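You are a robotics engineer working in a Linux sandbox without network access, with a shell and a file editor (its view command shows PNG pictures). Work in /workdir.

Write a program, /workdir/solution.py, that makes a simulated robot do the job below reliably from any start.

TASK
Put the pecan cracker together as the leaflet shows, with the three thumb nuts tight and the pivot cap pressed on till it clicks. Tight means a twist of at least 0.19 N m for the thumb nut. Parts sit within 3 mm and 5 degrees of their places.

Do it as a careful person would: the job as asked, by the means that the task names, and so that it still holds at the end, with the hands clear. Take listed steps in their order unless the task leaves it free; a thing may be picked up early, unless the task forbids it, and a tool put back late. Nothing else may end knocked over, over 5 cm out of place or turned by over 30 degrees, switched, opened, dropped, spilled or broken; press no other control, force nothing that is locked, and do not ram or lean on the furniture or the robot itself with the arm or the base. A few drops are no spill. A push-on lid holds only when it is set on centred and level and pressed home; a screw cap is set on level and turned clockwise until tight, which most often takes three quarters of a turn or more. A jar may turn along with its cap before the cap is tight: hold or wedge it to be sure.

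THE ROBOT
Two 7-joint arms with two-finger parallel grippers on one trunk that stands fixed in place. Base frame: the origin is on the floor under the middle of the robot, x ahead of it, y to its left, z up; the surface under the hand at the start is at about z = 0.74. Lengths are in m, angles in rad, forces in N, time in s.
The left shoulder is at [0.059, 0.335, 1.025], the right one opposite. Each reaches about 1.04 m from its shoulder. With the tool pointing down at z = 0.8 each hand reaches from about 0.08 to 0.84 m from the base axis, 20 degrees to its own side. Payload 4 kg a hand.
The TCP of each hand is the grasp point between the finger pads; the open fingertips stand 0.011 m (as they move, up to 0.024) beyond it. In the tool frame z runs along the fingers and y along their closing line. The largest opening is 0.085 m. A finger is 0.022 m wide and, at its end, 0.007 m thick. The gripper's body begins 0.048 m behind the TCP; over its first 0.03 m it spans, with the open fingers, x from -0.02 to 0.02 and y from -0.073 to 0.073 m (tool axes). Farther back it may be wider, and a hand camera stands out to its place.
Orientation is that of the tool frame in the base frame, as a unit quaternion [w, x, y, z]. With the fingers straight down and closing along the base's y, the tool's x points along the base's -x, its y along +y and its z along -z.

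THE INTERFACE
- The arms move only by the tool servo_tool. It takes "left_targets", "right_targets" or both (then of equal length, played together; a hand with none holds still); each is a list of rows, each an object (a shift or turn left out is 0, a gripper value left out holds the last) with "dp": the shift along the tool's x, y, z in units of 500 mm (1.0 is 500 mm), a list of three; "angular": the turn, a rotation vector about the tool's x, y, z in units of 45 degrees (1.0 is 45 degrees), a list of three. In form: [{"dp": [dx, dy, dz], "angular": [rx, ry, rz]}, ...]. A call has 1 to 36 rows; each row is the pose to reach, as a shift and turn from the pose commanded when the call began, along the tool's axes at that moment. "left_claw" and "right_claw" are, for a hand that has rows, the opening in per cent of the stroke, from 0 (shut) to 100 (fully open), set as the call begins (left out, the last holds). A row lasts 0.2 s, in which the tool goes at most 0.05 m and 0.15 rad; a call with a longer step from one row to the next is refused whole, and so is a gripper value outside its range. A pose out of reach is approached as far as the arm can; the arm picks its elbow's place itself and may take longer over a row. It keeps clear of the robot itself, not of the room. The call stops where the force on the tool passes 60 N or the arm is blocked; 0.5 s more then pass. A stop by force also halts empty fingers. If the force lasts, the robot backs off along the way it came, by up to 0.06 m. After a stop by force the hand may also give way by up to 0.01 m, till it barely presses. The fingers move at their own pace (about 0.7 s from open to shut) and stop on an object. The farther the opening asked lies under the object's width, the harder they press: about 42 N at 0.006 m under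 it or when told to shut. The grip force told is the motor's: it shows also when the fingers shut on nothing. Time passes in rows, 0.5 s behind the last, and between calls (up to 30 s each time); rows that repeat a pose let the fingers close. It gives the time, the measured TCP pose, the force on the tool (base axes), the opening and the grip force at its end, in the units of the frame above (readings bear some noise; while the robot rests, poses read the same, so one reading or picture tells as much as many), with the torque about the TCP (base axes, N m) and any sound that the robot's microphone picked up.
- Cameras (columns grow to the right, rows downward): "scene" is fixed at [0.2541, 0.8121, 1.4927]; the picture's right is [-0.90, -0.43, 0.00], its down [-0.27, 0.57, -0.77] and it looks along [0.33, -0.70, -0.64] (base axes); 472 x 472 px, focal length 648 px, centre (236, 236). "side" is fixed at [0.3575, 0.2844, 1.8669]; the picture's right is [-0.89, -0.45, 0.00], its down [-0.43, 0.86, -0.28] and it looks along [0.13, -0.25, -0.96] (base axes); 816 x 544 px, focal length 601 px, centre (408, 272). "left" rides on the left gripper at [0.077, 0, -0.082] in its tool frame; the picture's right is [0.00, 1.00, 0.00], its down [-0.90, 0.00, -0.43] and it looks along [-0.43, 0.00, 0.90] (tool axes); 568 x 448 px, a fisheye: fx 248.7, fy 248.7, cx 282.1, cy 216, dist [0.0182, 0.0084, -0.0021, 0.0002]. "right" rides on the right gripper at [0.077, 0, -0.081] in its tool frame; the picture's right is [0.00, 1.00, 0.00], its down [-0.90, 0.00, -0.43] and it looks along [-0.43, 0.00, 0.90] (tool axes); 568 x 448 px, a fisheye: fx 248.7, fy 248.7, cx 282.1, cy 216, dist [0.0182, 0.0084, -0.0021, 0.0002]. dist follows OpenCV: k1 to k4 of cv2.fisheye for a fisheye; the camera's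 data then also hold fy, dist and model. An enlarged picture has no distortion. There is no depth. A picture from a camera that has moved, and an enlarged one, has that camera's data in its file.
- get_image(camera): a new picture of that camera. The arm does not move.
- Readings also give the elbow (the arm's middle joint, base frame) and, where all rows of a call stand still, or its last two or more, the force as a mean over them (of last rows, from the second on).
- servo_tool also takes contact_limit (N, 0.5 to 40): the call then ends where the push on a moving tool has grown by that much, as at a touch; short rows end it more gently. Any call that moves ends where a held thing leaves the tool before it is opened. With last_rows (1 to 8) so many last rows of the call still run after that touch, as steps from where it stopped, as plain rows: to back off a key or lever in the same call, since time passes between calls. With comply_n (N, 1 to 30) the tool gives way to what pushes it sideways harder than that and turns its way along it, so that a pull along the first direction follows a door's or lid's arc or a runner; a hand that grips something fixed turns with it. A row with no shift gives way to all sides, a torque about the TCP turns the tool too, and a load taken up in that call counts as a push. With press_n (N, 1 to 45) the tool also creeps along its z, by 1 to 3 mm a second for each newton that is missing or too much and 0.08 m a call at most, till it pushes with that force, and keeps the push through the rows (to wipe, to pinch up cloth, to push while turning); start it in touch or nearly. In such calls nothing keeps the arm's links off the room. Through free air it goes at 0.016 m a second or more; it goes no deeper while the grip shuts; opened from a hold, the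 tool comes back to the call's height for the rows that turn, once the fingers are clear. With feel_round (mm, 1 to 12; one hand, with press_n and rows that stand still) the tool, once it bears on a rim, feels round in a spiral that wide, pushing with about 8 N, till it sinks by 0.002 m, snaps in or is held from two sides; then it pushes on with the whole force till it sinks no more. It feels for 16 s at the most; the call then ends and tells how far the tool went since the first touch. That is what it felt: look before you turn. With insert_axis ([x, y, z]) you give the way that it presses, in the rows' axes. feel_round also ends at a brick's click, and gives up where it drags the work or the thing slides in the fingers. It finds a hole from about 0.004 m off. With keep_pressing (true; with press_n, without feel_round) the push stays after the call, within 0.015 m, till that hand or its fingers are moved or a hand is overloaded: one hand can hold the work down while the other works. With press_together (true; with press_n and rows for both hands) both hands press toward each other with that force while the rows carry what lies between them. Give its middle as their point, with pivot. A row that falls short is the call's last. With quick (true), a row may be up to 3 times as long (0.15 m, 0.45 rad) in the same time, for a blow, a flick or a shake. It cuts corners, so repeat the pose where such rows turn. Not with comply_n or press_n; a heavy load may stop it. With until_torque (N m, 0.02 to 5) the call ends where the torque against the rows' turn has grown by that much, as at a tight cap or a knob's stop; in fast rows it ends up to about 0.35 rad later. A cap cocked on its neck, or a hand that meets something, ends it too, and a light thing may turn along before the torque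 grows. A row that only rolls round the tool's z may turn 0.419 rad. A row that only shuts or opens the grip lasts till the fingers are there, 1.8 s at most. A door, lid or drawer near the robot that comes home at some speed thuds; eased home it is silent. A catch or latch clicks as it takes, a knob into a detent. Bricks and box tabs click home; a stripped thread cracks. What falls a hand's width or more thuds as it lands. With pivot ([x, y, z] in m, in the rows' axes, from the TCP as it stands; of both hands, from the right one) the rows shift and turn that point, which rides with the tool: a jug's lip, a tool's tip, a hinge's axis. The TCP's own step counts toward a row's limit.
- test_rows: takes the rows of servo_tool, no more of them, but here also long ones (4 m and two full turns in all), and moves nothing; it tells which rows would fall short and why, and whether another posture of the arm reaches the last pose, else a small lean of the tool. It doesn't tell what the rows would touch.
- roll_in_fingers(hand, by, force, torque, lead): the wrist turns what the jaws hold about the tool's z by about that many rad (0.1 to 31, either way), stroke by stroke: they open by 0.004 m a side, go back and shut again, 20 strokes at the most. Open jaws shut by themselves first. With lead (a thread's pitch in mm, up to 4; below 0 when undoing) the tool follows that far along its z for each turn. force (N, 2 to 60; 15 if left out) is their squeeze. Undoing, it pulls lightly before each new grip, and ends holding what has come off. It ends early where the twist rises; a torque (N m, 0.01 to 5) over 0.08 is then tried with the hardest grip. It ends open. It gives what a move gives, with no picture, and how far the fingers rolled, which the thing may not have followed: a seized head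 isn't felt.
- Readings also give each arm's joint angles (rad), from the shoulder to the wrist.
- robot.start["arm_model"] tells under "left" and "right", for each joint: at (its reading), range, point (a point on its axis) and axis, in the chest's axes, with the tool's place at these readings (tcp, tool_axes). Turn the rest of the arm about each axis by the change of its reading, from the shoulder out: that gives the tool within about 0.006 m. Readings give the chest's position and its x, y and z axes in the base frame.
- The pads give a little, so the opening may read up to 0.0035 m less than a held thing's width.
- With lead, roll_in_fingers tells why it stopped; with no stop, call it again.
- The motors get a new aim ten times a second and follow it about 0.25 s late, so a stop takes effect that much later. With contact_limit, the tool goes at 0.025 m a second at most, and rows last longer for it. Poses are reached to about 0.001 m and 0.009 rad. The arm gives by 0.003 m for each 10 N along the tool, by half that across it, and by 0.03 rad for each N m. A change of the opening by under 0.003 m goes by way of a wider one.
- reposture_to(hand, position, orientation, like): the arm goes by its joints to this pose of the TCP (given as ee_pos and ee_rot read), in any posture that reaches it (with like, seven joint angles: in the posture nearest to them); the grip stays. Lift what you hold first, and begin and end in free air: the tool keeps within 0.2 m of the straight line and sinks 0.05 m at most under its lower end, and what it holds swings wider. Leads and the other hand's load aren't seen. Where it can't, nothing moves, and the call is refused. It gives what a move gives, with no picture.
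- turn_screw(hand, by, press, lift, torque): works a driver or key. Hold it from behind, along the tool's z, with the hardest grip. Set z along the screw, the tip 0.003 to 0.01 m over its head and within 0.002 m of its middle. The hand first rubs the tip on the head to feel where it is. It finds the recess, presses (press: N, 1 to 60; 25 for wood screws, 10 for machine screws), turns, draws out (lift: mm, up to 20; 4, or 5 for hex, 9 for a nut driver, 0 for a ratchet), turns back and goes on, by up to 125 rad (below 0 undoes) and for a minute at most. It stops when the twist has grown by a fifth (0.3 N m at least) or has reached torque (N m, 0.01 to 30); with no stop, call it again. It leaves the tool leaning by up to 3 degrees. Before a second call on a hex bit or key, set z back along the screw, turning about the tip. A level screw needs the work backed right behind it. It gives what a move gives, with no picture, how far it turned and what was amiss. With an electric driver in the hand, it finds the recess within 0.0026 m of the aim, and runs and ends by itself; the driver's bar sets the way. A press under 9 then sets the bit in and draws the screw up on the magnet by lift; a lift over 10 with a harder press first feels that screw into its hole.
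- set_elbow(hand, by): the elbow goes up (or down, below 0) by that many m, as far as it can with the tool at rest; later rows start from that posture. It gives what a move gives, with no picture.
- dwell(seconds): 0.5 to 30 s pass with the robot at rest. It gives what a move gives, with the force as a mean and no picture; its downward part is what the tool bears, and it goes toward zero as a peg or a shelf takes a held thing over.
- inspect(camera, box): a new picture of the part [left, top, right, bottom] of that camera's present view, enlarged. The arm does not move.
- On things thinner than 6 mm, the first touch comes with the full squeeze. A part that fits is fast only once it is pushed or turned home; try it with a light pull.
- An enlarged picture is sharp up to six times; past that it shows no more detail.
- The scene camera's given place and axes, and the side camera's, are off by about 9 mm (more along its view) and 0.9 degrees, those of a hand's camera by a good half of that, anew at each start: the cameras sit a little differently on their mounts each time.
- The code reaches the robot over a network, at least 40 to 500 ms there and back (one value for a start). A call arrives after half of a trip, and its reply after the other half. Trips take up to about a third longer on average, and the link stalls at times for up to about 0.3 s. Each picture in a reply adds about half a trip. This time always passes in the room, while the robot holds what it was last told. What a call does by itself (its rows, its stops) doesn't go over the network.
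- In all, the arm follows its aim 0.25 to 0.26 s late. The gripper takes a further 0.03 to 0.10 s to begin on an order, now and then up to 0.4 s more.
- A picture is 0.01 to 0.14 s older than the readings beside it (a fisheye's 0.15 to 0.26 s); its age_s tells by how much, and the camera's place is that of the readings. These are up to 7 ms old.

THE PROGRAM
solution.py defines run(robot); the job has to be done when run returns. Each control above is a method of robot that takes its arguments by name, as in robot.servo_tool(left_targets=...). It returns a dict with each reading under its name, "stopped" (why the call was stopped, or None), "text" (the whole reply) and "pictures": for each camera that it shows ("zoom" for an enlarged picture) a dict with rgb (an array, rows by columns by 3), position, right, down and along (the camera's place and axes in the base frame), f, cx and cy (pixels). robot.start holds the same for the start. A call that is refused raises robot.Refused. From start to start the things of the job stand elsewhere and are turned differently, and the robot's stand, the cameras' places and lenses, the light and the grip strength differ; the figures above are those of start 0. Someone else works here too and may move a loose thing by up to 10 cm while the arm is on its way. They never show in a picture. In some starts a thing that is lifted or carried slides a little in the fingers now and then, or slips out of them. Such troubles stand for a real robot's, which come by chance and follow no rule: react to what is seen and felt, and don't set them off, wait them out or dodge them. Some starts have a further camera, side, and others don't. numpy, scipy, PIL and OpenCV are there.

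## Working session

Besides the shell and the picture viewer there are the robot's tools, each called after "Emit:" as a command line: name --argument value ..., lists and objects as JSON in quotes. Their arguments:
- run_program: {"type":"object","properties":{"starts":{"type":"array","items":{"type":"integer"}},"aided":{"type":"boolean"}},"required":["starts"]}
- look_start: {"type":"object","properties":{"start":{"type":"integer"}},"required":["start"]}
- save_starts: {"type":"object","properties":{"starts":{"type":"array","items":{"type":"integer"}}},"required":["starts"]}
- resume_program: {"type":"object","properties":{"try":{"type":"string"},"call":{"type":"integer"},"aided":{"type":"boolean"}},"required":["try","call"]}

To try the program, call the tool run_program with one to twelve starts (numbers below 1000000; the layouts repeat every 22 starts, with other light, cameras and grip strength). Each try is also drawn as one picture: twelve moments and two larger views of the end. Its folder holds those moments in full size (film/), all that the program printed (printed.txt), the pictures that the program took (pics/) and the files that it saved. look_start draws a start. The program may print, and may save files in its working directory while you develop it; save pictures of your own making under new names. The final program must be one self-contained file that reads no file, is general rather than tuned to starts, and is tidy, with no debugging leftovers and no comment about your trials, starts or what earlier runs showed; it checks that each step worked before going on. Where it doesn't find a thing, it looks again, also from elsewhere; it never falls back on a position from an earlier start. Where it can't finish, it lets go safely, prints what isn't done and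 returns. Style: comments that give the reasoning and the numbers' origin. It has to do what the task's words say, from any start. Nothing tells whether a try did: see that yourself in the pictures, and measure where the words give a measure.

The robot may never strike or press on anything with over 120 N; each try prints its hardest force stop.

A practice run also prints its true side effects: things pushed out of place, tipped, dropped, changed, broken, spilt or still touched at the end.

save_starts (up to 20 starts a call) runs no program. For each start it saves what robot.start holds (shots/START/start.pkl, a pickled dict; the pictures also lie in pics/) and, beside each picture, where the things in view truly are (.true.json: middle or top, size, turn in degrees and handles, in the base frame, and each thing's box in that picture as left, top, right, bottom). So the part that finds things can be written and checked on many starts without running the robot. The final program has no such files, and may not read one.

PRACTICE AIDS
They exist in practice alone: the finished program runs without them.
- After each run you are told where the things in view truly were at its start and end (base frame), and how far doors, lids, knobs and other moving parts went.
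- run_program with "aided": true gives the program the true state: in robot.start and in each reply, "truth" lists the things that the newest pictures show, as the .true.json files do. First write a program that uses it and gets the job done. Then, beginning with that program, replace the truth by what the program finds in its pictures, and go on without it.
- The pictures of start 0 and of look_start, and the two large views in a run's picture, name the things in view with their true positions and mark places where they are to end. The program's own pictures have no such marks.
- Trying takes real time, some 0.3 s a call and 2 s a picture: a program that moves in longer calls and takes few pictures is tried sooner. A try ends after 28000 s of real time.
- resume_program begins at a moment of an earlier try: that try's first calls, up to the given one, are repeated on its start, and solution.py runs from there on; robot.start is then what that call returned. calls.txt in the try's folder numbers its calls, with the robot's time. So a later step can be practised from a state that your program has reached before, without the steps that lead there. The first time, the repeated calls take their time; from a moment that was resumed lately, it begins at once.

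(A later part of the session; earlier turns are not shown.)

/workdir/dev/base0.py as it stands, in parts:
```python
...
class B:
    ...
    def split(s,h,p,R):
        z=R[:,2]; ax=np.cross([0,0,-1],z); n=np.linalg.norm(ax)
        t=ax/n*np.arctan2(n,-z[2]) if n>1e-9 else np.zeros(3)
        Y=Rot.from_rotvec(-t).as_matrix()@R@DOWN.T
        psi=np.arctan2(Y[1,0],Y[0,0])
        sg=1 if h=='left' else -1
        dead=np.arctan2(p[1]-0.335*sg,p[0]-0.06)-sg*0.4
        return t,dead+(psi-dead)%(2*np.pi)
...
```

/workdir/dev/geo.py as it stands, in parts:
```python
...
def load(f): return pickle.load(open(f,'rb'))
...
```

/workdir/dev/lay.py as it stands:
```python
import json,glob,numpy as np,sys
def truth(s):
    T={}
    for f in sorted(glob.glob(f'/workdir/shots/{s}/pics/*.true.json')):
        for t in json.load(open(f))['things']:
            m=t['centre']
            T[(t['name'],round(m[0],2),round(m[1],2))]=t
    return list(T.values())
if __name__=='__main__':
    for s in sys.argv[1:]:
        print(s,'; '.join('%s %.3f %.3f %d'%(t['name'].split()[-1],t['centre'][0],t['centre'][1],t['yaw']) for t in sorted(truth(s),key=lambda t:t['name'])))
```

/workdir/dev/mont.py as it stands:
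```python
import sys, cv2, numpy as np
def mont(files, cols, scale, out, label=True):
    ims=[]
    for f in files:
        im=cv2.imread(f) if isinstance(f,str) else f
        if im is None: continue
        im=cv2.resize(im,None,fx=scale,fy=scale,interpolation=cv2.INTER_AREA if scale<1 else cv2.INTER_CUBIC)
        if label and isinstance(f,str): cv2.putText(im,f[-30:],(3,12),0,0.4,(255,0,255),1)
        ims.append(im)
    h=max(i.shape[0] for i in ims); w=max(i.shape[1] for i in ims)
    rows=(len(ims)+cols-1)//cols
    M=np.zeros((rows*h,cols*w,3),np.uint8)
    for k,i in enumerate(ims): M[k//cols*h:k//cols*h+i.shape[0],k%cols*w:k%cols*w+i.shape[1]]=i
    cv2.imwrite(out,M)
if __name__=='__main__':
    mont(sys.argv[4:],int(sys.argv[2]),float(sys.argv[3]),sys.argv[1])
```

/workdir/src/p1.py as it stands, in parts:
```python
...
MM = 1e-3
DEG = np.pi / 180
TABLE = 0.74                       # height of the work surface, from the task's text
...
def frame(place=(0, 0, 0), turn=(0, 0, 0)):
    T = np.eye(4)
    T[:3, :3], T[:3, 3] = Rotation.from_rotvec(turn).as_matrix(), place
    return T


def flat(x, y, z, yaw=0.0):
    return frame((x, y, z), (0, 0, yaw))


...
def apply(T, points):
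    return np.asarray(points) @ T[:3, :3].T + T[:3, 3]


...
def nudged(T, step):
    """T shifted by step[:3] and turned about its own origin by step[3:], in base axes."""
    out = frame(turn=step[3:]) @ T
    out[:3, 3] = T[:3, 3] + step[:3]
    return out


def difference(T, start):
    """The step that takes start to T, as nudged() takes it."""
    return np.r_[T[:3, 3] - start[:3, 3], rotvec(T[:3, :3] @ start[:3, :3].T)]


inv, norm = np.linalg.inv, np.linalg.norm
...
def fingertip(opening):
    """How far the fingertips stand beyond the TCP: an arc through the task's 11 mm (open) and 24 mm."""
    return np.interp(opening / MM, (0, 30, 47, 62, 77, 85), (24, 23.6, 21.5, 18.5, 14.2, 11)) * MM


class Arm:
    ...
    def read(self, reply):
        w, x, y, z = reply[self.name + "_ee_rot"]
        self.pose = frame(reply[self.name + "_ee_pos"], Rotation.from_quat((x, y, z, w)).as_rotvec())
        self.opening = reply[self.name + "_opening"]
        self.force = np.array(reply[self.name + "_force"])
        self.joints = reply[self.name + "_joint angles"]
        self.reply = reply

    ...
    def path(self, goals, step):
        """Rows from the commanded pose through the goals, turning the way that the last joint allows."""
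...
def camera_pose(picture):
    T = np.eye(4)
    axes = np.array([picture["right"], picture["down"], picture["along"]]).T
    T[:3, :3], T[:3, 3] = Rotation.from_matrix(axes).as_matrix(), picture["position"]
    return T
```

Emit:
run_program --starts '[121,122,123,124,125,126,127,128,129,130,131]' --aided true

```text
start 121: the program ran to its end; ended at 54 s after 28 calls; force stops 0; side effects: none; picture: runs/016_start121/film.png
truly, at the start (base frame, m): cracker bed middle [0.66, 0.02, 0.769], turned -90.0 degrees; anvil block middle [0.465, 0.103, 0.753], turned -100.0 degrees; ram middle [0.68, 0.263, 0.76], turned 82.0 degrees; keeper plate middle [0.781, 0.132, 0.745], turned 92.0 degrees; cracker lever middle [0.785, -0.315, 0.76], turned -94.0 degrees; connecting bar middle [0.773, -0.177, 0.745], turned -132.0 degrees; shell guard middle [0.55, 0.144, 0.76], turned 27.0 degrees; thumb nut middle [0.505, -0.064, 0.747], turned -19.0 degrees; thumb nut middle [0.707, -0.293, 0.747], turned 62.0 degrees; thumb nut middle [0.643, -0.34, 0.747], turned -175.0 degrees; pivot cap middle [0.451, -0.119, 0.748], turned 83.0 degrees; parts tray middle [0.55, -0.29, 0.745], turned -90.0 degrees
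truly, at the end (base frame, m): cracker bed middle [0.66, 0.02, 0.769], turned -90.0 degrees; anvil block middle [0.465, 0.103, 0.753], turned -100.0 degrees; ram middle [0.68, 0.263, 0.76], turned 82.0 degrees; keeper plate middle [0.781, 0.132, 0.745], turned 92.0 degrees; cracker lever middle [0.785, -0.315, 0.76], turned -94.0 degrees; connecting bar middle [0.773, -0.177, 0.745], turned -132.0 degrees; shell guard middle [0.55, 0.144, 0.76], turned 27.0 degrees; thumb nut middle [0.505, -0.064, 0.747], turned -19.0 degrees; thumb nut middle [0.707, -0.293, 0.747], turned 62.0 degrees; thumb nut middle [0.643, -0.34, 0.747], turned -175.0 degrees; pivot cap middle [0.451, -0.119, 0.748], turned 83.0 degrees; parts tray middle [0.55, -0.29, 0.745], turned -90.0 degrees

start 122: the program ran to its end; ended at 54 s after 28 calls; force stops 0; side effects: none; picture: runs/016_start122/film.png
truly, at the start (base frame, m): cracker bed middle [0.539, 0.159, 0.769], turned 180.0 degrees; anvil block middle [0.768, 0.323, 0.753], turned -1.0 degrees; ram middle [0.64, 0.3, 0.76], turned -96.0 degrees; keeper plate middle [0.758, 0.137, 0.745], turned 104.0 degrees; cracker lever middle [0.721, -0.103, 0.76], turned -32.0 degrees; connecting bar middle [0.492, -0.039, 0.745], turned -147.0 degrees; shell guard middle [0.581, 0.05, 0.76], turned -172.0 degrees; thumb nut middle [0.836, -0.39, 0.747], turned 135.0 degrees; thumb nut middle [0.472, -0.138, 0.747], turned -39.0 degrees; thumb nut middle [0.571, -0.143, 0.747], turned -20.0 degrees; pivot cap middle [0.779, -0.308, 0.748], turned -24.0 degrees; parts tray middle [0.6, -0.29, 0.745], turned -90.0 degrees
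truly, at the end (base frame, m): cracker bed middle [0.539, 0.159, 0.769], turned 180.0 degrees; anvil block middle [0.768, 0.323, 0.753], turned -1.0 degrees; ram middle [0.64, 0.3, 0.76], turned -96.0 degrees; keeper plate middle [0.758, 0.137, 0.745], turned 104.0 degrees; cracker lever middle [0.721, -0.103, 0.76], turned -32.0 degrees; connecting bar middle [0.492, -0.039, 0.745], turned -147.0 degrees; shell guard middle [0.581, 0.05, 0.76], turned -172.0 degrees; thumb nut middle [0.836, -0.39, 0.747], turned 135.0 degrees; thumb nut middle [0.472, -0.138, 0.747], turned -39.0 degrees; thumb nut middle [0.571, -0.143, 0.747], turned -20.0 degrees; pivot cap middle [0.779, -0.308, 0.748], turned -24.0 degrees; parts tray middle [0.6, -0.29, 0.745], turned -90.0 degrees

start 123: the program ran to its end; ended at 52 s after 28 calls; force stops 0; side effects: none; picture: runs/016_start123/film.png
truly, at the start (base frame, m): cracker bed middle [0.502, 0.176, 0.769], turned -9.0 degrees; anvil block middle [0.534, -0.044, 0.753], turned 8.0 degrees; ram middle [0.664, 0.398, 0.76], turned -124.0 degrees; keeper plate middle [0.882, 0.335, 0.745], turned -100.0 degrees; cracker lever middle [0.916, -0.347, 0.76], turned -91.0 degrees; connecting bar middle [0.658, -0.122, 0.745], turned 135.0 degrees; shell guard middle [0.756, 0.204, 0.76], turned -5.0 degrees; thumb nut middle [0.436, -0.23, 0.751], turned 30.0 degrees; thumb nut middle [0.746, -0.455, 0.747], turned -74.0 degrees; thumb nut middle [0.688, -0.334, 0.747], turned -141.0 degrees; pivot cap middle [0.491, -0.245, 0.752], turned -26.0 degrees; parts tray middle [0.452, -0.192, 0.745], turned -70.0 degrees
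truly, at the end (base frame, m): cracker bed middle [0.502, 0.176, 0.769], turned -9.0 degrees; anvil block middle [0.534, -0.044, 0.753], turned 8.0 degrees; ram middle [0.664, 0.398, 0.76], turned -124.0 degrees; keeper plate middle [0.882, 0.335, 0.745], turned -100.0 degrees; cracker lever middle [0.916, -0.347, 0.76], turned -91.0 degrees; connecting bar middle [0.658, -0.122, 0.745], turned 135.0 degrees; shell guard middle [0.756, 0.204, 0.76], turned -5.0 degrees; thumb nut middle [0.436, -0.23, 0.751], turned 30.0 degrees; thumb nut middle [0.746, -0.455, 0.747], turned -74.0 degrees; thumb nut middle [0.688, -0.334, 0.747], turned -141.0 degrees; pivot cap middle [0.491, -0.245, 0.752], turned -26.0 degrees; parts tray middle [0.452, -0.192, 0.745], turned -70.0 degrees

start 124: the program ran to its end; ended at 61 s after 28 calls; force stops 0; side effects: none; picture: runs/016_start124/film.png
truly, at the start (base frame, m): cracker bed middle [0.565, 0.075, 0.769], turned -177.0 degrees; anvil block middle [0.565, 0.512, 0.753], turned -158.0 degrees; ram middle [0.755, 0.098, 0.76], turned -67.0 degrees; keeper plate middle [0.869, 0.44, 0.745], turned 176.0 degrees; cracker lever middle [0.757, -0.195, 0.76], turned -80.0 degrees; connecting bar middle [0.654, -0.155, 0.745], turned -85.0 degrees; shell guard middle [0.704, 0.233, 0.76], turned 23.0 degrees; thumb nut middle [0.619, 0.273, 0.747], turned 3.0 degrees; thumb nut middle [0.635, 0.209, 0.747], turned 4.0 degrees; thumb nut middle [0.371, 0.049, 0.747], turned -46.0 degrees; pivot cap middle [0.436, -0.199, 0.752], turned 83.0 degrees; parts tray middle [0.469, -0.162, 0.745], turned -87.0 degrees
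truly, at the end (base frame, m): cracker bed middle [0.565, 0.075, 0.769], turned -177.0 degrees; anvil block middle [0.565, 0.512, 0.753], turned -158.0 degrees; ram middle [0.755, 0.098, 0.76], turned -67.0 degrees; keeper plate middle [0.869, 0.44, 0.745], turned 176.0 degrees; cracker lever middle [0.757, -0.195, 0.76], turned -80.0 degrees; connecting bar middle [0.654, -0.155, 0.745], turned -85.0 degrees; shell guard middle [0.704, 0.233, 0.76], turned 23.0 degrees; thumb nut middle [0.619, 0.273, 0.747], turned 3.0 degrees; thumb nut middle [0.635, 0.209, 0.747], turned 4.0 degrees; thumb nut middle [0.371, 0.049, 0.747], turned -46.0 degrees; pivot cap middle [0.436, -0.199, 0.752], turned 83.0 degrees; parts tray middle [0.469, -0.162, 0.745], turned -87.0 degrees

start 125: the program ran to its end; ended at 62 s after 28 calls; force stops 0; side effects: none; picture: runs/016_start125/film.png
truly, at the start (base frame, m): cracker bed middle [0.518, 0.205, 0.769], turned 164.0 degrees; anvil block middle [0.652, 0.457, 0.753], turned -39.0 degrees; ram middle [0.663, 0.361, 0.76], turned -166.0 degrees; keeper plate middle [0.742, 0.541, 0.745], turned -51.0 degrees; cracker lever middle [0.441, 0.008, 0.76], turned -155.0 degrees; connecting bar middle [0.432, -0.125, 0.745], turned -171.0 degrees; shell guard middle [0.78, 0.265, 0.76], turned -14.0 degrees; thumb nut middle [0.716, -0.088, 0.751], turned -164.0 degrees; thumb nut middle [0.511, -0.398, 0.747], turned 15.0 degrees; thumb nut middle [0.801, -0.187, 0.747], turned -64.0 degrees; pivot cap middle [0.587, -0.219, 0.748], turned 16.0 degrees; parts tray middle [0.673, -0.072, 0.745], turned -57.0 degrees
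truly, at the end (base frame, m): cracker bed middle [0.518, 0.205, 0.769], turned 164.0 degrees; anvil block middle [0.652, 0.457, 0.753], turned -39.0 degrees; ram middle [0.663, 0.361, 0.76], turned -166.0 degrees; keeper plate middle [0.742, 0.541, 0.745], turned -51.0 degrees; cracker lever middle [0.441, 0.008, 0.76], turned -155.0 degrees; connecting bar middle [0.432, -0.125, 0.745], turned -171.0 degrees; shell guard middle [0.78, 0.265, 0.76], turned -14.0 degrees; thumb nut middle [0.716, -0.088, 0.751], turned -164.0 degrees; thumb nut middle [0.511, -0.398, 0.747], turned 15.0 degrees; thumb nut middle [0.801, -0.187, 0.747], turned -64.0 degrees; pivot cap middle [0.587, -0.219, 0.748], turned 16.0 degrees

start 126: the program ran to its end; ended at 62 s after 28 calls; force stops 0; side effects: none; picture: runs/016_start126/film.png
truly, at the start (base frame, m): cracker bed middle [0.726, -0.105, 0.769], turned -96.0 degrees; anvil block middle [0.6, 0.052, 0.753], turned 82.0 degrees; ram middle [0.68, 0.314, 0.76], turned -176.0 degrees; keeper plate middle [0.946, 0.147, 0.745], turned 69.0 degrees; cracker lever middle [0.525, -0.11, 0.76], turned 175.0 degrees; connecting bar middle [0.52, -0.217, 0.745], turned -9.0 degrees; shell guard middle [0.727, 0.111, 0.76], turned -53.0 degrees; thumb nut middle [0.758, -0.327, 0.747], turned -31.0 degrees; thumb nut middle [0.691, -0.309, 0.747], turned 28.0 degrees; thumb nut middle [0.821, -0.331, 0.747], turned 178.0 degrees; pivot cap middle [0.555, -0.326, 0.752], turned 43.0 degrees; parts tray middle [0.571, -0.385, 0.745], turned -79.0 degrees
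truly, at the end (base frame, m): cracker bed middle [0.726, -0.105, 0.769], turned -96.0 degrees; anvil block middle [0.6, 0.052, 0.753], turned 82.0 degrees; ram middle [0.68, 0.314, 0.76], turned -176.0 degrees; keeper plate middle [0.946, 0.147, 0.745], turned 69.0 degrees; cracker lever middle [0.525, -0.11, 0.76], turned 175.0 degrees; connecting bar middle [0.52, -0.217, 0.745], turned -9.0 degrees; shell guard middle [0.727, 0.111, 0.76], turned -53.0 degrees; thumb nut middle [0.758, -0.327, 0.747], turned -31.0 degrees; thumb nut middle [0.691, -0.309, 0.747], turned 28.0 degrees; thumb nut middle [0.821, -0.331, 0.747], turned 178.0 degrees; pivot cap middle [0.555, -0.326, 0.752], turned 43.0 degrees; parts tray middle [0.571, -0.385, 0.745], turned -79.0 degrees

start 127: the program ran to its end; ended at 50 s after 28 calls; force stops 0; side effects: none; picture: runs/016_start127/film.png
truly, at the start (base frame, m): cracker bed middle [0.406, 0.123, 0.769], turned 66.0 degrees; anvil block middle [0.578, -0.016, 0.753], turned 25.0 degrees; ram middle [0.678, -0.146, 0.76], turned 49.0 degrees; keeper plate middle [0.681, 0.077, 0.745], turned 178.0 degrees; cracker lever middle [0.776, -0.127, 0.76], turned 83.0 degrees; connecting bar middle [0.533, -0.213, 0.745], turned -33.0 degrees; shell guard middle [0.698, 0.205, 0.76], turned -60.0 degrees; thumb nut middle [0.44, -0.337, 0.747], turned 135.0 degrees; thumb nut middle [0.666, -0.362, 0.747], turned 53.0 degrees; thumb nut middle [0.446, -0.43, 0.747], turned 72.0 degrees; pivot cap middle [0.638, -0.457, 0.748], turned 145.0 degrees; parts tray middle [0.55, -0.39, 0.745], turned -90.0 degrees
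truly, at the end (base frame, m): cracker bed middle [0.406, 0.123, 0.769], turned 66.0 degrees; anvil block middle [0.578, -0.016, 0.753], turned 25.0 degrees; ram middle [0.678, -0.146, 0.76], turned 49.0 degrees; keeper plate middle [0.681, 0.077, 0.745], turned 178.0 degrees; cracker lever middle [0.776, -0.127, 0.76], turned 83.0 degrees; connecting bar middle [0.533, -0.213, 0.745], turned -33.0 degrees; shell guard middle [0.698, 0.205, 0.76], turned -60.0 degrees; thumb nut middle [0.44, -0.337, 0.747], turned 135.0 degrees; thumb nut middle [0.666, -0.362, 0.747], turned 53.0 degrees; thumb nut middle [0.446, -0.43, 0.747], turned 72.0 degrees; pivot cap middle [0.638, -0.457, 0.748], turned 145.0 degrees; parts tray middle [0.55, -0.39, 0.745], turned -90.0 degrees

start 128: the program ran to its end; ended at 52 s after 28 calls; force stops 0; side effects: none; picture: runs/016_start128/film.png
truly, at the start (base frame, m): cracker bed middle [0.51, -0.008, 0.769], turned -8.0 degrees; anvil block middle [0.558, 0.276, 0.753], turned -134.0 degrees; ram middle [0.67, 0.203, 0.76], turned -176.0 degrees; keeper plate middle [0.774, -0.01, 0.745], turned 172.0 degrees; cracker lever middle [0.754, -0.258, 0.76], turned -88.0 degrees; connecting bar middle [0.67, -0.233, 0.745], turned 44.0 degrees; shell guard middle [0.419, 0.132, 0.76], turned -36.0 degrees; thumb nut middle [0.781, -0.111, 0.747], turned -14.0 degrees; thumb nut middle [0.363, -0.217, 0.747], turned 64.0 degrees; thumb nut middle [0.64, -0.326, 0.747], turned -171.0 degrees; pivot cap middle [0.706, -0.065, 0.748], turned 35.0 degrees; parts tray middle [0.55, -0.29, 0.745], turned -90.0 degrees
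truly, at the end (base frame, m): cracker bed middle [0.51, -0.008, 0.769], turned -8.0 degrees; anvil block middle [0.558, 0.276, 0.753], turned -134.0 degrees; ram middle [0.67, 0.203, 0.76], turned -176.0 degrees; keeper plate middle [0.774, -0.01, 0.745], turned 172.0 degrees; cracker lever middle [0.754, -0.258, 0.76], turned -88.0 degrees; connecting bar middle [0.67, -0.233, 0.745], turned 44.0 degrees; shell guard middle [0.419, 0.132, 0.76], turned -36.0 degrees; thumb nut middle [0.781, -0.111, 0.747], turned -14.0 degrees; thumb nut middle [0.363, -0.217, 0.747], turned 64.0 degrees; thumb nut middle [0.64, -0.326, 0.747], turned -171.0 degrees; pivot cap middle [0.706, -0.065, 0.748], turned 35.0 degrees; parts tray middle [0.55, -0.29, 0.745], turned -90.0 degrees

start 129: the program ran to its end; ended at 52 s after 28 calls; force stops 0; side effects: none; picture: runs/016_start129/film.png
truly, at the start (base frame, m): cracker bed middle [0.65, -0.096, 0.769], turned -178.0 degrees; anvil block middle [0.459, 0.088, 0.753], turned -104.0 degrees; ram middle [0.742, 0.031, 0.76], turned 26.0 degrees; keeper plate middle [0.637, 0.116, 0.745], turned 90.0 degrees; cracker lever middle [0.785, -0.413, 0.76], turned -15.0 degrees; connecting bar middle [0.59, -0.474, 0.745], turned -9.0 degrees; shell guard middle [0.621, 0.236, 0.76], turned 35.0 degrees; thumb nut middle [0.594, -0.309, 0.747], turned 36.0 degrees; thumb nut middle [0.669, -0.199, 0.747], turned 139.0 degrees; thumb nut middle [0.756, -0.317, 0.747], turned -45.0 degrees; pivot cap middle [0.472, -0.259, 0.752], turned 148.0 degrees; parts tray middle [0.426, -0.303, 0.745], turned -103.0 degrees
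truly, at the end (base frame, m): cracker bed middle [0.65, -0.096, 0.769], turned -178.0 degrees; anvil block middle [0.459, 0.088, 0.753], turned -104.0 degrees; ram middle [0.742, 0.031, 0.76], turned 26.0 degrees; keeper plate middle [0.637, 0.116, 0.745], turned 90.0 degrees; cracker lever middle [0.785, -0.413, 0.76], turned -15.0 degrees; connecting bar middle [0.59, -0.474, 0.745], turned -9.0 degrees; shell guard middle [0.621, 0.236, 0.76], turned 35.0 degrees; thumb nut middle [0.594, -0.309, 0.747], turned 36.0 degrees; thumb nut middle [0.669, -0.199, 0.747], turned 139.0 degrees; thumb nut middle [0.756, -0.317, 0.747], turned -45.0 degrees; pivot cap middle [0.472, -0.259, 0.752], turned 148.0 degrees; parts tray middle [0.426, -0.303, 0.745], turned -103.0 degrees

start 130: the program ran to its end; ended at 56 s after 28 calls; force stops 0; side effects: none; picture: runs/016_start130/film.png
truly, at the start (base frame, m): cracker bed middle [0.642, 0.1, 0.769], turned 166.0 degrees; anvil block middle [0.756, 0.232, 0.753], turned -95.0 degrees; ram middle [0.86, 0.279, 0.76], turned 139.0 degrees; keeper plate middle [0.642, 0.278, 0.745], turned 109.0 degrees; cracker lever middle [0.442, -0.107, 0.76], turned 143.0 degrees; connecting bar middle [0.652, -0.197, 0.745], turned 51.0 degrees; shell guard middle [0.492, 0.272, 0.76], turned -73.0 degrees; thumb nut middle [0.669, -0.283, 0.747], turned 105.0 degrees; thumb nut middle [0.758, -0.289, 0.747], turned -153.0 degrees; thumb nut middle [0.728, -0.354, 0.747], turned 8.0 degrees; pivot cap middle [0.587, -0.415, 0.748], turned 128.0 degrees; parts tray middle [0.55, -0.29, 0.745], turned -90.0 degrees
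truly, at the end (base frame, m): cracker bed middle [0.642, 0.1, 0.769], turned 166.0 degrees; anvil block middle [0.756, 0.232, 0.753], turned -95.0 degrees; ram middle [0.86, 0.279, 0.76], turned 139.0 degrees; keeper plate middle [0.642, 0.278, 0.745], turned 109.0 degrees; cracker lever middle [0.442, -0.107, 0.76], turned 143.0 degrees; connecting bar middle [0.652, -0.197, 0.745], turned 51.0 degrees; shell guard middle [0.492, 0.272, 0.76], turned -73.0 degrees; thumb nut middle [0.669, -0.283, 0.747], turned 105.0 degrees; thumb nut middle [0.758, -0.289, 0.747], turned -153.0 degrees; thumb nut middle [0.728, -0.354, 0.747], turned 8.0 degrees; pivot cap middle [0.587, -0.415, 0.748], turned 128.0 degrees; parts tray middle [0.55, -0.29, 0.745], turned -90.0 degrees

start 131: the program ran to its end; ended at 53 s after 28 calls; force stops 0; side effects: none; picture: runs/016_start131/film.png
truly, at the start (base frame, m): cracker bed middle [0.45, 0.038, 0.769], turned 79.0 degrees; anvil block middle [0.711, 0.075, 0.753], turned -89.0 degrees; ram middle [0.697, 0.241, 0.76], turned -37.0 degrees; keeper plate middle [0.784, 0.229, 0.745], turned -27.0 degrees; cracker lever middle [0.728, -0.129, 0.76], turned -164.0 degrees; connecting bar middle [0.621, 0.062, 0.745], turned -174.0 degrees; shell guard middle [0.578, 0.286, 0.76], turned -120.0 degrees; thumb nut middle [0.745, -0.4, 0.747], turned 119.0 degrees; thumb nut middle [0.412, -0.254, 0.747], turned -97.0 degrees; thumb nut middle [0.697, -0.007, 0.747], turned -21.0 degrees; pivot cap middle [0.744, -0.291, 0.748], turned 109.0 degrees; parts tray middle [0.55, -0.29, 0.745], turned -90.0 degrees
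truly, at the end (base frame, m): cracker bed middle [0.45, 0.038, 0.769], turned 79.0 degrees; anvil block middle [0.711, 0.075, 0.753], turned -89.0 degrees; ram middle [0.697, 0.241, 0.76], turned -37.0 degrees; keeper plate middle [0.784, 0.229, 0.745], turned -27.0 degrees; cracker lever middle [0.728, -0.129, 0.76], turned -164.0 degrees; connecting bar middle [0.621, 0.062, 0.745], turned -174.0 degrees; shell guard middle [0.578, 0.286, 0.76], turned -120.0 degrees; thumb nut middle [0.745, -0.4, 0.747], turned 119.0 degrees; thumb nut middle [0.412, -0.254, 0.747], turned -97.0 degrees; thumb nut middle [0.697, -0.007, 0.747], turned -21.0 degrees; pivot cap middle [0.744, -0.291, 0.748], turned 109.0 degrees; parts tray middle [0.55, -0.29, 0.745], turned -90.0 degrees
```

```bash
cd /workdir; cat > src/p2.py <<'EOF'


# ---------------------------------------------------------------- shapes (given in mm)

def ring(x, y, r):
    a = np.arange(24) * 15 * DEG
    return np.c_[x + r * np.cos(a), y + r * np.sin(a)]


def outline(x0, x1, y0, y1, r=0, r1=None):
    """A rectangle, counterclockwise; its corners have the radius r, or r1 at the x1 end."""
    y0, y1 = sorted((y0, y1))
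    if not r:
        return np.array([(x1, y1), (x0, y1), (x0, y0), (x1, y0)], float)
    r1 = r1 or r
    corners = (x1 - r1, y1 - r1, r1), (x0 + r, y1 - r, r), (x0 + r, y0 + r, r), (x1 - r1, y0 + r1, r1)
    return np.array([(x + q * np.cos(a), y + q * np.sin(a)) for k, (x, y, q) in enumerate(corners)
                     for a in (k + np.linspace(0, 1, 6)) * 90 * DEG])


def level(polygon, z):
    return np.c_[polygon, np.full(len(polygon), z)]


def prism(polygon, z0, z1):
    return np.array([level(polygon, z0), level(polygon, z1)])


def box(x0, x1, y0, y1, z0, z1, r=0, r1=None):
    return prism(outline(x0, x1, y0, y1, r, r1), z0, z1)


def lathe(x, y, *profile):
    return np.array([level(ring(x, y, r), z) for r, z in profile])


def lying(solid):
    """A solid laid down so that its height runs along x."""
    return solid[..., [2, 0, 1]]


def unit(v):
    return v / (norm(v, axis=-1, keepdims=True) + 1e-12)


class Shape:
    """Convex solids, each a stack of polygons, and marks (outlines drawn on them).

    It keeps their faces as planes, and points along their edges with the normals of the two faces there.
    """

    def __init__(self, solids, marks=(), step=1.5):
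        self.solids, self.marks, self.planes = solids, marks, []
        edges = []      # start, end, the two normals, the solid's number
        for k, s in enumerate(solids):
            after, corners = np.roll(s, -1, 1), s.shape[1]
            sides = unit(np.cross(after[1:] - s[:-1], s[1:] - after[:-1]))
            top = unit(np.cross(s[0], after[0]).sum(0))
            faces = np.concatenate([np.tile(-top, (1, corners, 1)), sides, np.tile(top, (1, corners, 1))])
            normals = np.vstack([*sides, -top, top])
            self.planes.append((normals, (normals * np.vstack([*s[:-1], s[0, 0], s[-1, 0]])).sum(1) * MM))
            for group in (s, after, faces[:-1], faces[1:]), (s[:-1], s[1:], np.roll(sides, 1, 1), sides):
                edges += [(*e, k) for e in zip(*(g.reshape(-1, 3) for g in group))]
        for mark in marks:
            face = unit(np.cross(mark, np.roll(mark, -1, 0)).sum(0))
            edges += [(a, b, face, 0 * face, -1) for a, b in zip(mark, np.roll(mark, -1, 0))]
        a, b, face1, face2, owner = (np.array(column) for column in zip(*edges))
        length = norm(b - a, axis=1)
        count = np.maximum(1, np.round(length / step)).astype(int)
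        i = np.repeat(np.arange(len(a)), count)
        along = np.concatenate([(np.arange(n) + 0.5) / n for n in count])
        points = (a[i] + (b - a)[i] * along[:, None]) * MM
        keep = np.ones(len(i), bool)
        for k, (normals, offsets) in enumerate(self.planes):      # no edge shows where two solids join
            keep &= ((points @ normals.T - offsets).max(1) > 0.1 * MM) | (owner[i] == k) | (owner[i] < 0)
        i, self.points = i[keep], points[keep]
        self.tangents, self.weights = unit(b - a)[i], (length / count)[i] / step
        self.face1, self.face2 = face1[i], face2[i]
        self.sharp = (self.face1 * self.face2).sum(1) < 0.85      # else a facet of a round surface
        self.middle = (self.points.min(0) + self.points.max(0)) / 2
        self.radius = norm(self.points - self.middle, axis=1).max()

    def facing(self, eye):
        """Of each edge point, how many of its two faces are turned to the eye; with one it is an outline."""
        return sum((eye @ n.T > (self.points * n).sum(1)).astype(int) for n in (self.face1, self.face2))

    def hides(self, eye, points, margin=-0.15 * MM):
        hidden = np.zeros(len(points), bool)
        for normals, offsets in self.planes:      # clip the line of sight against each solid
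            a, b = points @ normals.T - offsets - margin, eye @ normals.T - offsets - margin
            t = a / np.where(a == b, 1, a - b)
            hidden |= np.where(a > 0, np.where(b > 0, 2, t), 0).max(1) < np.where((a <= 0) & (b > 0), t, 1).min(1)
        return hidden

    def gap(self, points):
        """How far the nearest of the points lies outside (near corners somewhat less)."""
        return min((points @ normals.T - offsets).max(1).min() for normals, offsets in self.planes)


# All sizes below were measured in enlarged pictures of the parts, taken from several sides.

def bed_shape():
    """Origin under the middle of the slab, x toward the lever; the ram's line is y = 12."""
    slab = [level(outline(c - 144.8, 144.8 - c, c - 55.7, 55.7 - c, 11.8 - c), z)
            for c, z in ((1.4, 2.4), (0, 3.8), (0, 12.4), (1.4, 13.8))]
    solids = [np.array(slab), box(-140.9, -129.1, -9.75, 33.75, 13.8, 31.2),
              lathe(-113, 12, (3, 14), (3, 51.45), (2, 53)), lathe(84, -18, (5, 13.8), (5, 41.3), (3.7, 43.3))]
    for s in 1, -1:
        solids += [box(x0, x1, 12 + s * y0, 12 + s * y1, 13.8, top) for x0, x1, y0, y1, top in (
            (-25.65, 5.8, 10.8, 37.65, 33.9), (-129.1, -100.4, 15.8, 21.75, 21.4), (-88.3, -31.8, 23.8, 27.8, 20.5),
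            (-92.2, -88.3, 16.3, 27.8, 20.5), (-31.8, -26.5, 16.3, 27.8, 20.5))]
        solids += [lathe(-10, 12 + s * 28, (3, 33.9), (3, 56.1), (2, 57.65)),
                   lathe(128.9, -18 + s * 19.5, (3.7, 13.8), (3.7, 23.4), (2.2, 25.4))]
    return Shape(solids, [level(outline(-129.25, -38.85, -49.2, -32.85), 14.3)])


def pin(x, y):
    return lathe(x, y, (4, 19.5), (4, 36.7), (1.85, 40))


def hole(x, r, z):
    return level(ring(x, 0, r), z)


def hand_shape(opening):
    """The gripper and its camera in the tool frame."""
    tip, half = fingertip(opening) / MM, opening / 2 / MM
    solids = [box(-20, 20, -half - 31, half + 31, -78, -48), box(-40, 40, -40, 40, -300, -78),
              box(40, 100, -45, 45, -120, -84)]
    for s in 1, -1:
        solids += [box(-11, 11, s * half, s * (half + 7), tip - 37.5, tip),
                   np.array([level(outline(-11, 11, s * half, s * (half + out)), z)
                             for out, z in ((31, -48), (14, tip - 12))])]
    return Shape(solids, step=3)


BED = bed_shape()
ANVIL = Shape([box(-14.9, 14.9, -14.9, 14.9, 0, 25.6, 1.4), lying(lathe(0, 9.8, (9, 14.9), (9, 27)))], [hole(0, 3.8, 25.6)])
RAM = Shape([box(-60, 8, -9.7, 9.7, 0, 19.5), lying(lathe(0, 9.5, (8.9, -72), (8.9, -60))), pin(0, 0)])
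KEEPER = Shape([box(-37.9, 37.9, -13.9, 13.9, 0, 9.3, 3)], [hole(-28, 3.7, 9.9), hole(28, 3.7, 9.9)])
BAR = Shape([box(-39.8, 39.8, -9.35, 9.35, 0, 9.4, 4.5, 9.3)], [hole(-30, 4.6, 9.9), hole(30, 4.6, 9.9)])
GUARD = Shape([lying(prism(np.array([(22.9, 0), (22.9, 32.7), (15.6, 39.7), (-15.6, 39.7), (-22.9, 32.7), (-22.9, 0)]),
                           -27.3, 27.3))])
NUT = Shape([lathe(0, 0, (12.7, 5), (12.7, 15)), lathe(0, 0, (7, 0), (7, 5))], [hole(0, 3.2, 15)])
CAP = Shape([lathe(0, 0, (10, 0), (10, 12), (8, 16))])
LEVER = Shape([lathe(0, 0, (12.9, 0), (12.9, 19.6)), box(-8.8, 8.8, -8.8, 38.8, 0, 19.6, 8.7), pin(0, 30),
               box(0, 84.2, -5.8, 5.8, 2, 15),
               lying(lathe(0, 11, (8, 84.2), (9.4, 90), (9.4, 140), (8, 151), (3, 156)))], [hole(0, 5.5, 19.9)])
TRAY = Shape([box(-95, 95, -50, 50, 0, 10, 10)])


# ---------------------------------------------------------------- seeing

class View:
    """One enlarged (so undistorted) picture from a hand camera."""

    def __init__(self, picture, arm):
        self.arm, self.stated, self.f = arm, camera_pose(picture), picture["f"]
        self.centre = np.array([picture["cx"], picture["cy"]]) - 0.5
        self.tool, self.hand = self.stated @ inv(arm.mount), hand_shape(arm.opening)
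        # Logarithms make an edge as strong in shade as in light; the offset keeps the grain of black down.
        r, g, b = np.log(cv2.GaussianBlur(picture["rgb"].astype(np.float32), (0, 0), 0.8) + 25).transpose(2, 0, 1)
        self.image = np.dstack([(r + g + b) / 3, 2 * (r - g), b - (r + g) / 2])
        light = self.image[..., 0]
        low, high = np.percentile(light, (65, 90))
        self.image -= np.median(self.image[(light >= low) & (light <= high)], axis=0)     # the table becomes 0, 0, 0
        self.plans = {}

    @property
    def pose(self):
        return self.stated @ self.arm.fix

    def project(self, points):
        local = apply(inv(self.pose), points)
        return self.f * local[..., :2] / np.maximum(local[..., 2:], MM) + self.centre

    def sees(self, points, things=()):
        """Which points are in the picture, and hidden neither by the hand nor by things (shape, pose)."""
        pixels = self.project(points)
        seen = ((pixels > 4) & (pixels < np.array(self.image.shape[1::-1]) - 5)).all(1)
        for shape, T, margin in [(self.hand, self.tool, 1.5 * MM)] + [(*thing, 0.2 * MM) for thing in things]:
            back = inv(T)
            seen[seen] = ~shape.hides(apply(back, self.pose[:3, 3]), apply(back, points[seen]), margin)
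        return seen

    def sample(self, pixels):
        pixels = pixels.astype(np.float32)
        return cv2.remap(self.image, pixels[..., 0], pixels[..., 1], cv2.INTER_LINEAR, borderMode=cv2.BORDER_REPLICATE)

    def edges(self, shape, T, things, reach):
        """Look for the shape's visible edges within reach of where they should be.

        Returns a dict of arrays: the points, each edge's normal in the picture and how far along it
        (pixels) and how strong the edge found is.
        """
        eye = apply(inv(T), self.pose[:3, 3])
        facing = shape.facing(eye)
        i = np.flatnonzero((facing == 1) | (facing == 2) & shape.sharp)
        i = i[self.sees(apply(T, shape.points[i]), things)]
        i = i[~shape.hides(eye, shape.points[i])]
        if len(i) < 6:
            return None
        points = apply(T, shape.points[i])
        pixels = self.project(points)
        along = unit(self.project(points + shape.tangents[i] @ T[:3, :3].T * 0.1 * MM) - pixels)
        across = along[:, ::-1] * (-1, 1)
        scale = self.f / apply(inv(self.pose), points)[:, 2]        # pixels a metre
        span = max(2.0, reach * np.median(scale))
        steps = np.arange(-int(span) - 3, int(span) + 4)
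        profile = np.mean([self.sample((pixels + k * along)[:, None] + across[:, None] * steps[:, None])
                           for k in (-1.5, 0, 1.5)], axis=0)
        slope = norm(profile[:, 2:] - profile[:, :-2], axis=2) / 2
        before, here, after, steps = slope[:, :-2], slope[:, 1:-1], slope[:, 2:], steps[2:-2]
        merit = (here >= before) * (here > after) * np.sqrt(here) * np.exp(-0.5 * (steps / (0.6 * span)) ** 2)
        best = np.arange(len(i)), merit.argmax(1)
        before, here, after = before[best], here[best], after[best]
        between = np.clip(0.5 * (before - after) / np.minimum(before - 2 * here + after, -1e-9), -0.5, 0.5)
        return dict(points=points, across=across, scale=scale, off=steps[best[1]] + between, weight=shape.weights[i],
                    strength=here * (merit[best] > 0), rim=facing[i] == 1)

    def plan(self, cell):
        """The picture redrawn on the table's plane: its first cell's place, colours, validity and edges by direction."""
        key = cell, self.arm.fix.tobytes()
        if key not in self.plans:
            corners = np.array([(0, 0), (0, 1), (1, 0), (1, 1)]) * self.image.shape[1::-1]
            rays = np.c_[(corners - self.centre) / self.f, np.ones(4)] @ self.pose[:3, :3].T
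            ground = self.pose[:2, 3] + rays[:, :2] * (self.pose[2, 3] - TABLE) / np.maximum(-rays[:, 2:], 0.3)
            low, high = np.maximum(ground.min(0), WORKTOP[0]), np.minimum(ground.max(0), WORKTOP[1])
            x, y = np.meshgrid(*(np.arange(a, max(b, a + 0.02), cell / 2) for a, b in zip(low, high)), indexing="ij")
            points = np.dstack([x, y, np.full(x.shape, TABLE)])
            size = y.shape[1] // 2, y.shape[0] // 2
            fine = self.sample(self.project(points[:2 * size[1], :2 * size[0]]))
            colours = cv2.resize(fine, size, interpolation=cv2.INTER_AREA)
            rough = points[::6, ::6]
            valid = self.sees(rough.reshape(-1, 3)).reshape(rough.shape[:2]).astype(np.uint8)
            valid = cv2.erode(np.kron(valid, np.ones((3, 3), np.uint8)), np.ones((3, 3)))[:size[1], :size[0]]
            gx, gy = (cv2.Sobel(colours, cv2.CV_32F, *d) / 8 for d in ((0, 1), (1, 0)))
            twice = ((gx + 1j * gy) ** 2).sum(2)       # squared, so that an edge's two senses add up
            strength = np.sqrt(np.abs(twice))
            strength = strength ** 2 / (strength ** 2 + 0.03 ** 2) * valid
            ways = [strength * np.cos(np.angle(twice) - k * np.pi / 6).clip(0) ** 4 for k in range(12)]
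            ways = np.array([cv2.dilate(w.astype(np.float32), np.ones((2, 2))) for w in ways] + [valid], np.float32)
            self.plans[key] = low + cell / 4, colours, ways
        return self.plans[key]


WORKTOP = np.array([(0.22, -0.68), (1.10, 0.68)])      # the part of the table that either hand can get at


def fit(shape, T, views, doubt, reaches, things=(), axes=np.eye(3), calibrate=False):
    """Move a shape until its edges lie on those in the views.

    doubt is how far T may be off (mm along, then degrees about the axes); reaches are the ever narrower
    search widths (mm). With calibrate, the cameras' mounts are corrected along with it. Returns the pose,
    the share of the outline that was found where it should be, and the length of outline seen.
    """
    start, arms = T, list({view.arm: 0 for view in views}) if calibrate else []
    turn = np.kron(np.eye(2), axes)
    prior = np.diag(np.r_[np.zeros(6), np.tile([1 / 0.008] * 3 + [1 / DEG] * 3, len(arms))] ** 2)
    prior[:6, :6] = turn @ np.diag((np.multiply(doubt, [MM] * 3 + [DEG] * 3)) ** -2.0) @ turn.T
    for reach in np.multiply(reaches, MM):
        rows, found = [], []
        for view in views:
            e = view.edges(shape, T, things, reach)
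            if e is None:
                continue
            local = apply(inv(view.pose), e["points"])
            slope = np.c_[e["across"], -(e["across"] * local[:, :2]).sum(1) / local[:, 2]]
            base = slope @ view.pose[:3, :3].T
            row = np.zeros((len(local), len(prior)))
            row[:, :6] = np.c_[base, np.cross(e["points"] - T[:3, 3], base)]
            if calibrate:
                k = 6 + 6 * arms.index(view.arm)
                row[:, k:k + 6] = -np.c_[slope, np.cross(local, slope)]
            rows.append(row)
            found.append(e)
        if not rows:
            return T, 0.0, 0.0
        J, e = np.vstack(rows), {key: np.concatenate([f[key] for f in found]) for key in found[0]}
        off, blur = e["off"] / e["scale"], np.maximum(0.2 * MM, 0.5 / e["scale"])
        gone = np.concatenate([difference(T, start)] + [difference(arm.fix, np.eye(4)) for arm in arms])
        step = np.zeros(len(prior))
        for _ in range(6):
            width = np.maximum(blur, reach / 4)
            w = e["weight"] * np.minimum(e["strength"] / 0.05, 1) ** 2 / (1 + ((off - J @ step) / width) ** 2)
            w /= (3 * blur) ** 2       # neighbouring points err alike, so each counts for little
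            step = np.linalg.solve(J.T @ (J * w[:, None]) + prior, J.T @ (w * off) - prior @ gone)
        T = nudged(T, step[:6])
        for k, arm in enumerate(arms, 1):
            arm.fix = arm.fix @ frame(step[6 * k:6 * k + 3], step[6 * k + 3:6 * k + 6])
    good = np.minimum(e["strength"] / 0.02, 1) ** 2 / (1 + ((off - J @ step) / (2.5 * blur)) ** 4)
    weight = e["weight"] * e["rim"]
    return T, (good * weight).sum() / (weight.sum() + 1e-9), weight.sum()
EOF
cat > dev/off.py <<'EOF'
# offline helpers
import sys,pickle,glob,time
sys.path.insert(0,'/workdir/dev')
from lay import truth
from mont import mont
import glob as _g
for _f in sorted(_g.glob('/workdir/src/p[1-4].py')): exec(compile(open(_f).read(),_f,'exec'))
np.set_printoptions(precision=2,suppress=True,linewidth=200)
class FakeArm(Arm):
    def __init__(s,name): s.name=name; s.fix=np.eye(4); s.mounts=[]; s.side=1 if name=='left' else -1; s.shoulder=np.array([0.06,0.33*s.side,1.025])
def load_views(pics):
    arms={n:FakeArm(n) for n in('left','right')}
    for p in pics: arms[p['arm']].mounts.append(inv(p['tool'])@camera_pose(p))
    V=[]
    for p in pics:
        a=arms[p['arm']]; a.opening=p['opening']; v=View(p,a); v.rgb=p['rgb']; V.append(v)
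    return arms,V
def survey(n): return load_views(pickle.load(open(glob.glob(f'/workdir/runs/*_start{n}/survey.pkl')[0],'rb')))
KN={'bed':('bed',(0,0),0),'block':('anvil',(-6,0),0),'ram':('ram',(32,0),0),'plate':('keeper',(0,0),90),'lever':('lever',(-71.5,-13),0),'bar':('bar',(0,0),0),'guard':('guard',(0,0),0),'nut':('nut',(0,0),0),'cap':('cap',(0,0),0),'tray':('tray',(0,0),0)}
def tposes(n):
    out=[]
    for t in truth(n%22):
        k=t['name'].split()[-1]
        if k not in KN: continue
        name,o,y=KN[k]
        out.append((name,flat(*t['centre'][:2],t['foot_top_z'][0],t['yaw']*DEG)@flat(o[0]*MM,o[1]*MM,0,y*DEG)))
    return out
def draw(view,shape,T,im=None,s=1,col=(255,0,255),things=(),mask=True):
    if im is None: im=cv2.resize(view.rgb[:,:,::-1],None,fx=s,fy=s,interpolation=cv2.INTER_CUBIC)
    eye=apply(inv(T),view.pose[:3,3]); f=shape.facing(eye)
    i=np.flatnonzero((f==1)|(f==2)&shape.sharp); i=i[~shape.hides(eye,shape.points[i])]
    P=apply(T,shape.points[i])
    if mask: P=P[view.sees(P,things)]
    for u in view.project(P):
        if abs(u).max()<5000: cv2.circle(im,tuple(np.round(((u+.5)*s-.5)*16).astype(int)),10,col,-1,cv2.LINE_AA,4)
    return im
EOF
cat > dev/t1.py <<'EOF'
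from off import *
for n in map(int,sys.argv[1:]):
    arms,V=survey(n); t0=time.time()
    T=dict(tposes(n))['bed']
    T,q,L=fit(BED,T,V,(10,10,0.3,0.1,0.1,3),(12,8,5,3,2,1,0.6),calibrate=True)
    print(n,np.round(difference(T,dict(tposes(n))['bed'])*1e3,1),round(q,2),[difference(a.fix,np.eye(4))*1e3 for a in arms.values()],round(time.time()-t0,1))
    for v in V:
        T1,q,L=fit(BED,T,[v],(3,3,0.01,0.01,0.01,2),(1,0.6))
        print('   ',difference(T1,T)[[0,1,5]]*1e3,round(q,2),int(L),end='')
    print()
ims=[draw(v,v.hand,v.tool,draw(v,BED,T),col=(0,255,255),mask=False) for v in V[6:]]
mont(ims,3,1,'/workdir/out/m1.png')
EOF
cd dev; python3 t1.py 126 120
```

```text
126 [ 1.1 -0.6 -0.  -0.3 -1.  -3. ] 0.87 [array([-1.31,  0.99,  0.77,  6.38, -4.75, -2.49]), array([0., 0., 0., 0., 0., 0.])] 2.3
    [0. 0. 0.] 0.0 0    [0. 0. 0.] 0.0 0    [0.26 0.78 1.71] 0.92 349    [0.03 0.49 0.05] 0.9 1260    [-0.16 -0.34 -2.62] 0.9 268    [ 0.09 -0.01 -1.94] 1.0 5    [ 0.09 -0.14  0.07] 0.87 1118    [-0.01 -0.03  0.32] 0.94 1199    [-0.03  0.02  0.04] 0.78 1179    [0. 0. 0.] 0.0 0    [0. 0. 0.] 0.0 0    [0. 0. 0.] 0.0 0
120 [-1.   0.6  1.2  1.4  1.2  6.9] 0.0 [array([ 0.43,  5.49, -7.74, 14.11, -6.57, -8.62]), array([0., 0., 0., 0., 0., 0.])] 0.6
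    [0. 0. 0.] 0.0 0    [0. 0. 0.] 0.0 0    [0. 0. 0.] 0.0 0    [0. 0. 0.] 0.0 0    [0. 0. 0.] 0.0 0    [0. 0. 0.] 0.0 0    [0. 0. 0.] 0.0 0    [0. 0. 0.] 0.0 0    [0. 0. 0.] 0.0 0    [0. 0. 0.] 0.0 0    [0. 0. 0.] 0.0 0    [0. 0. 0.] 0.0 0
```

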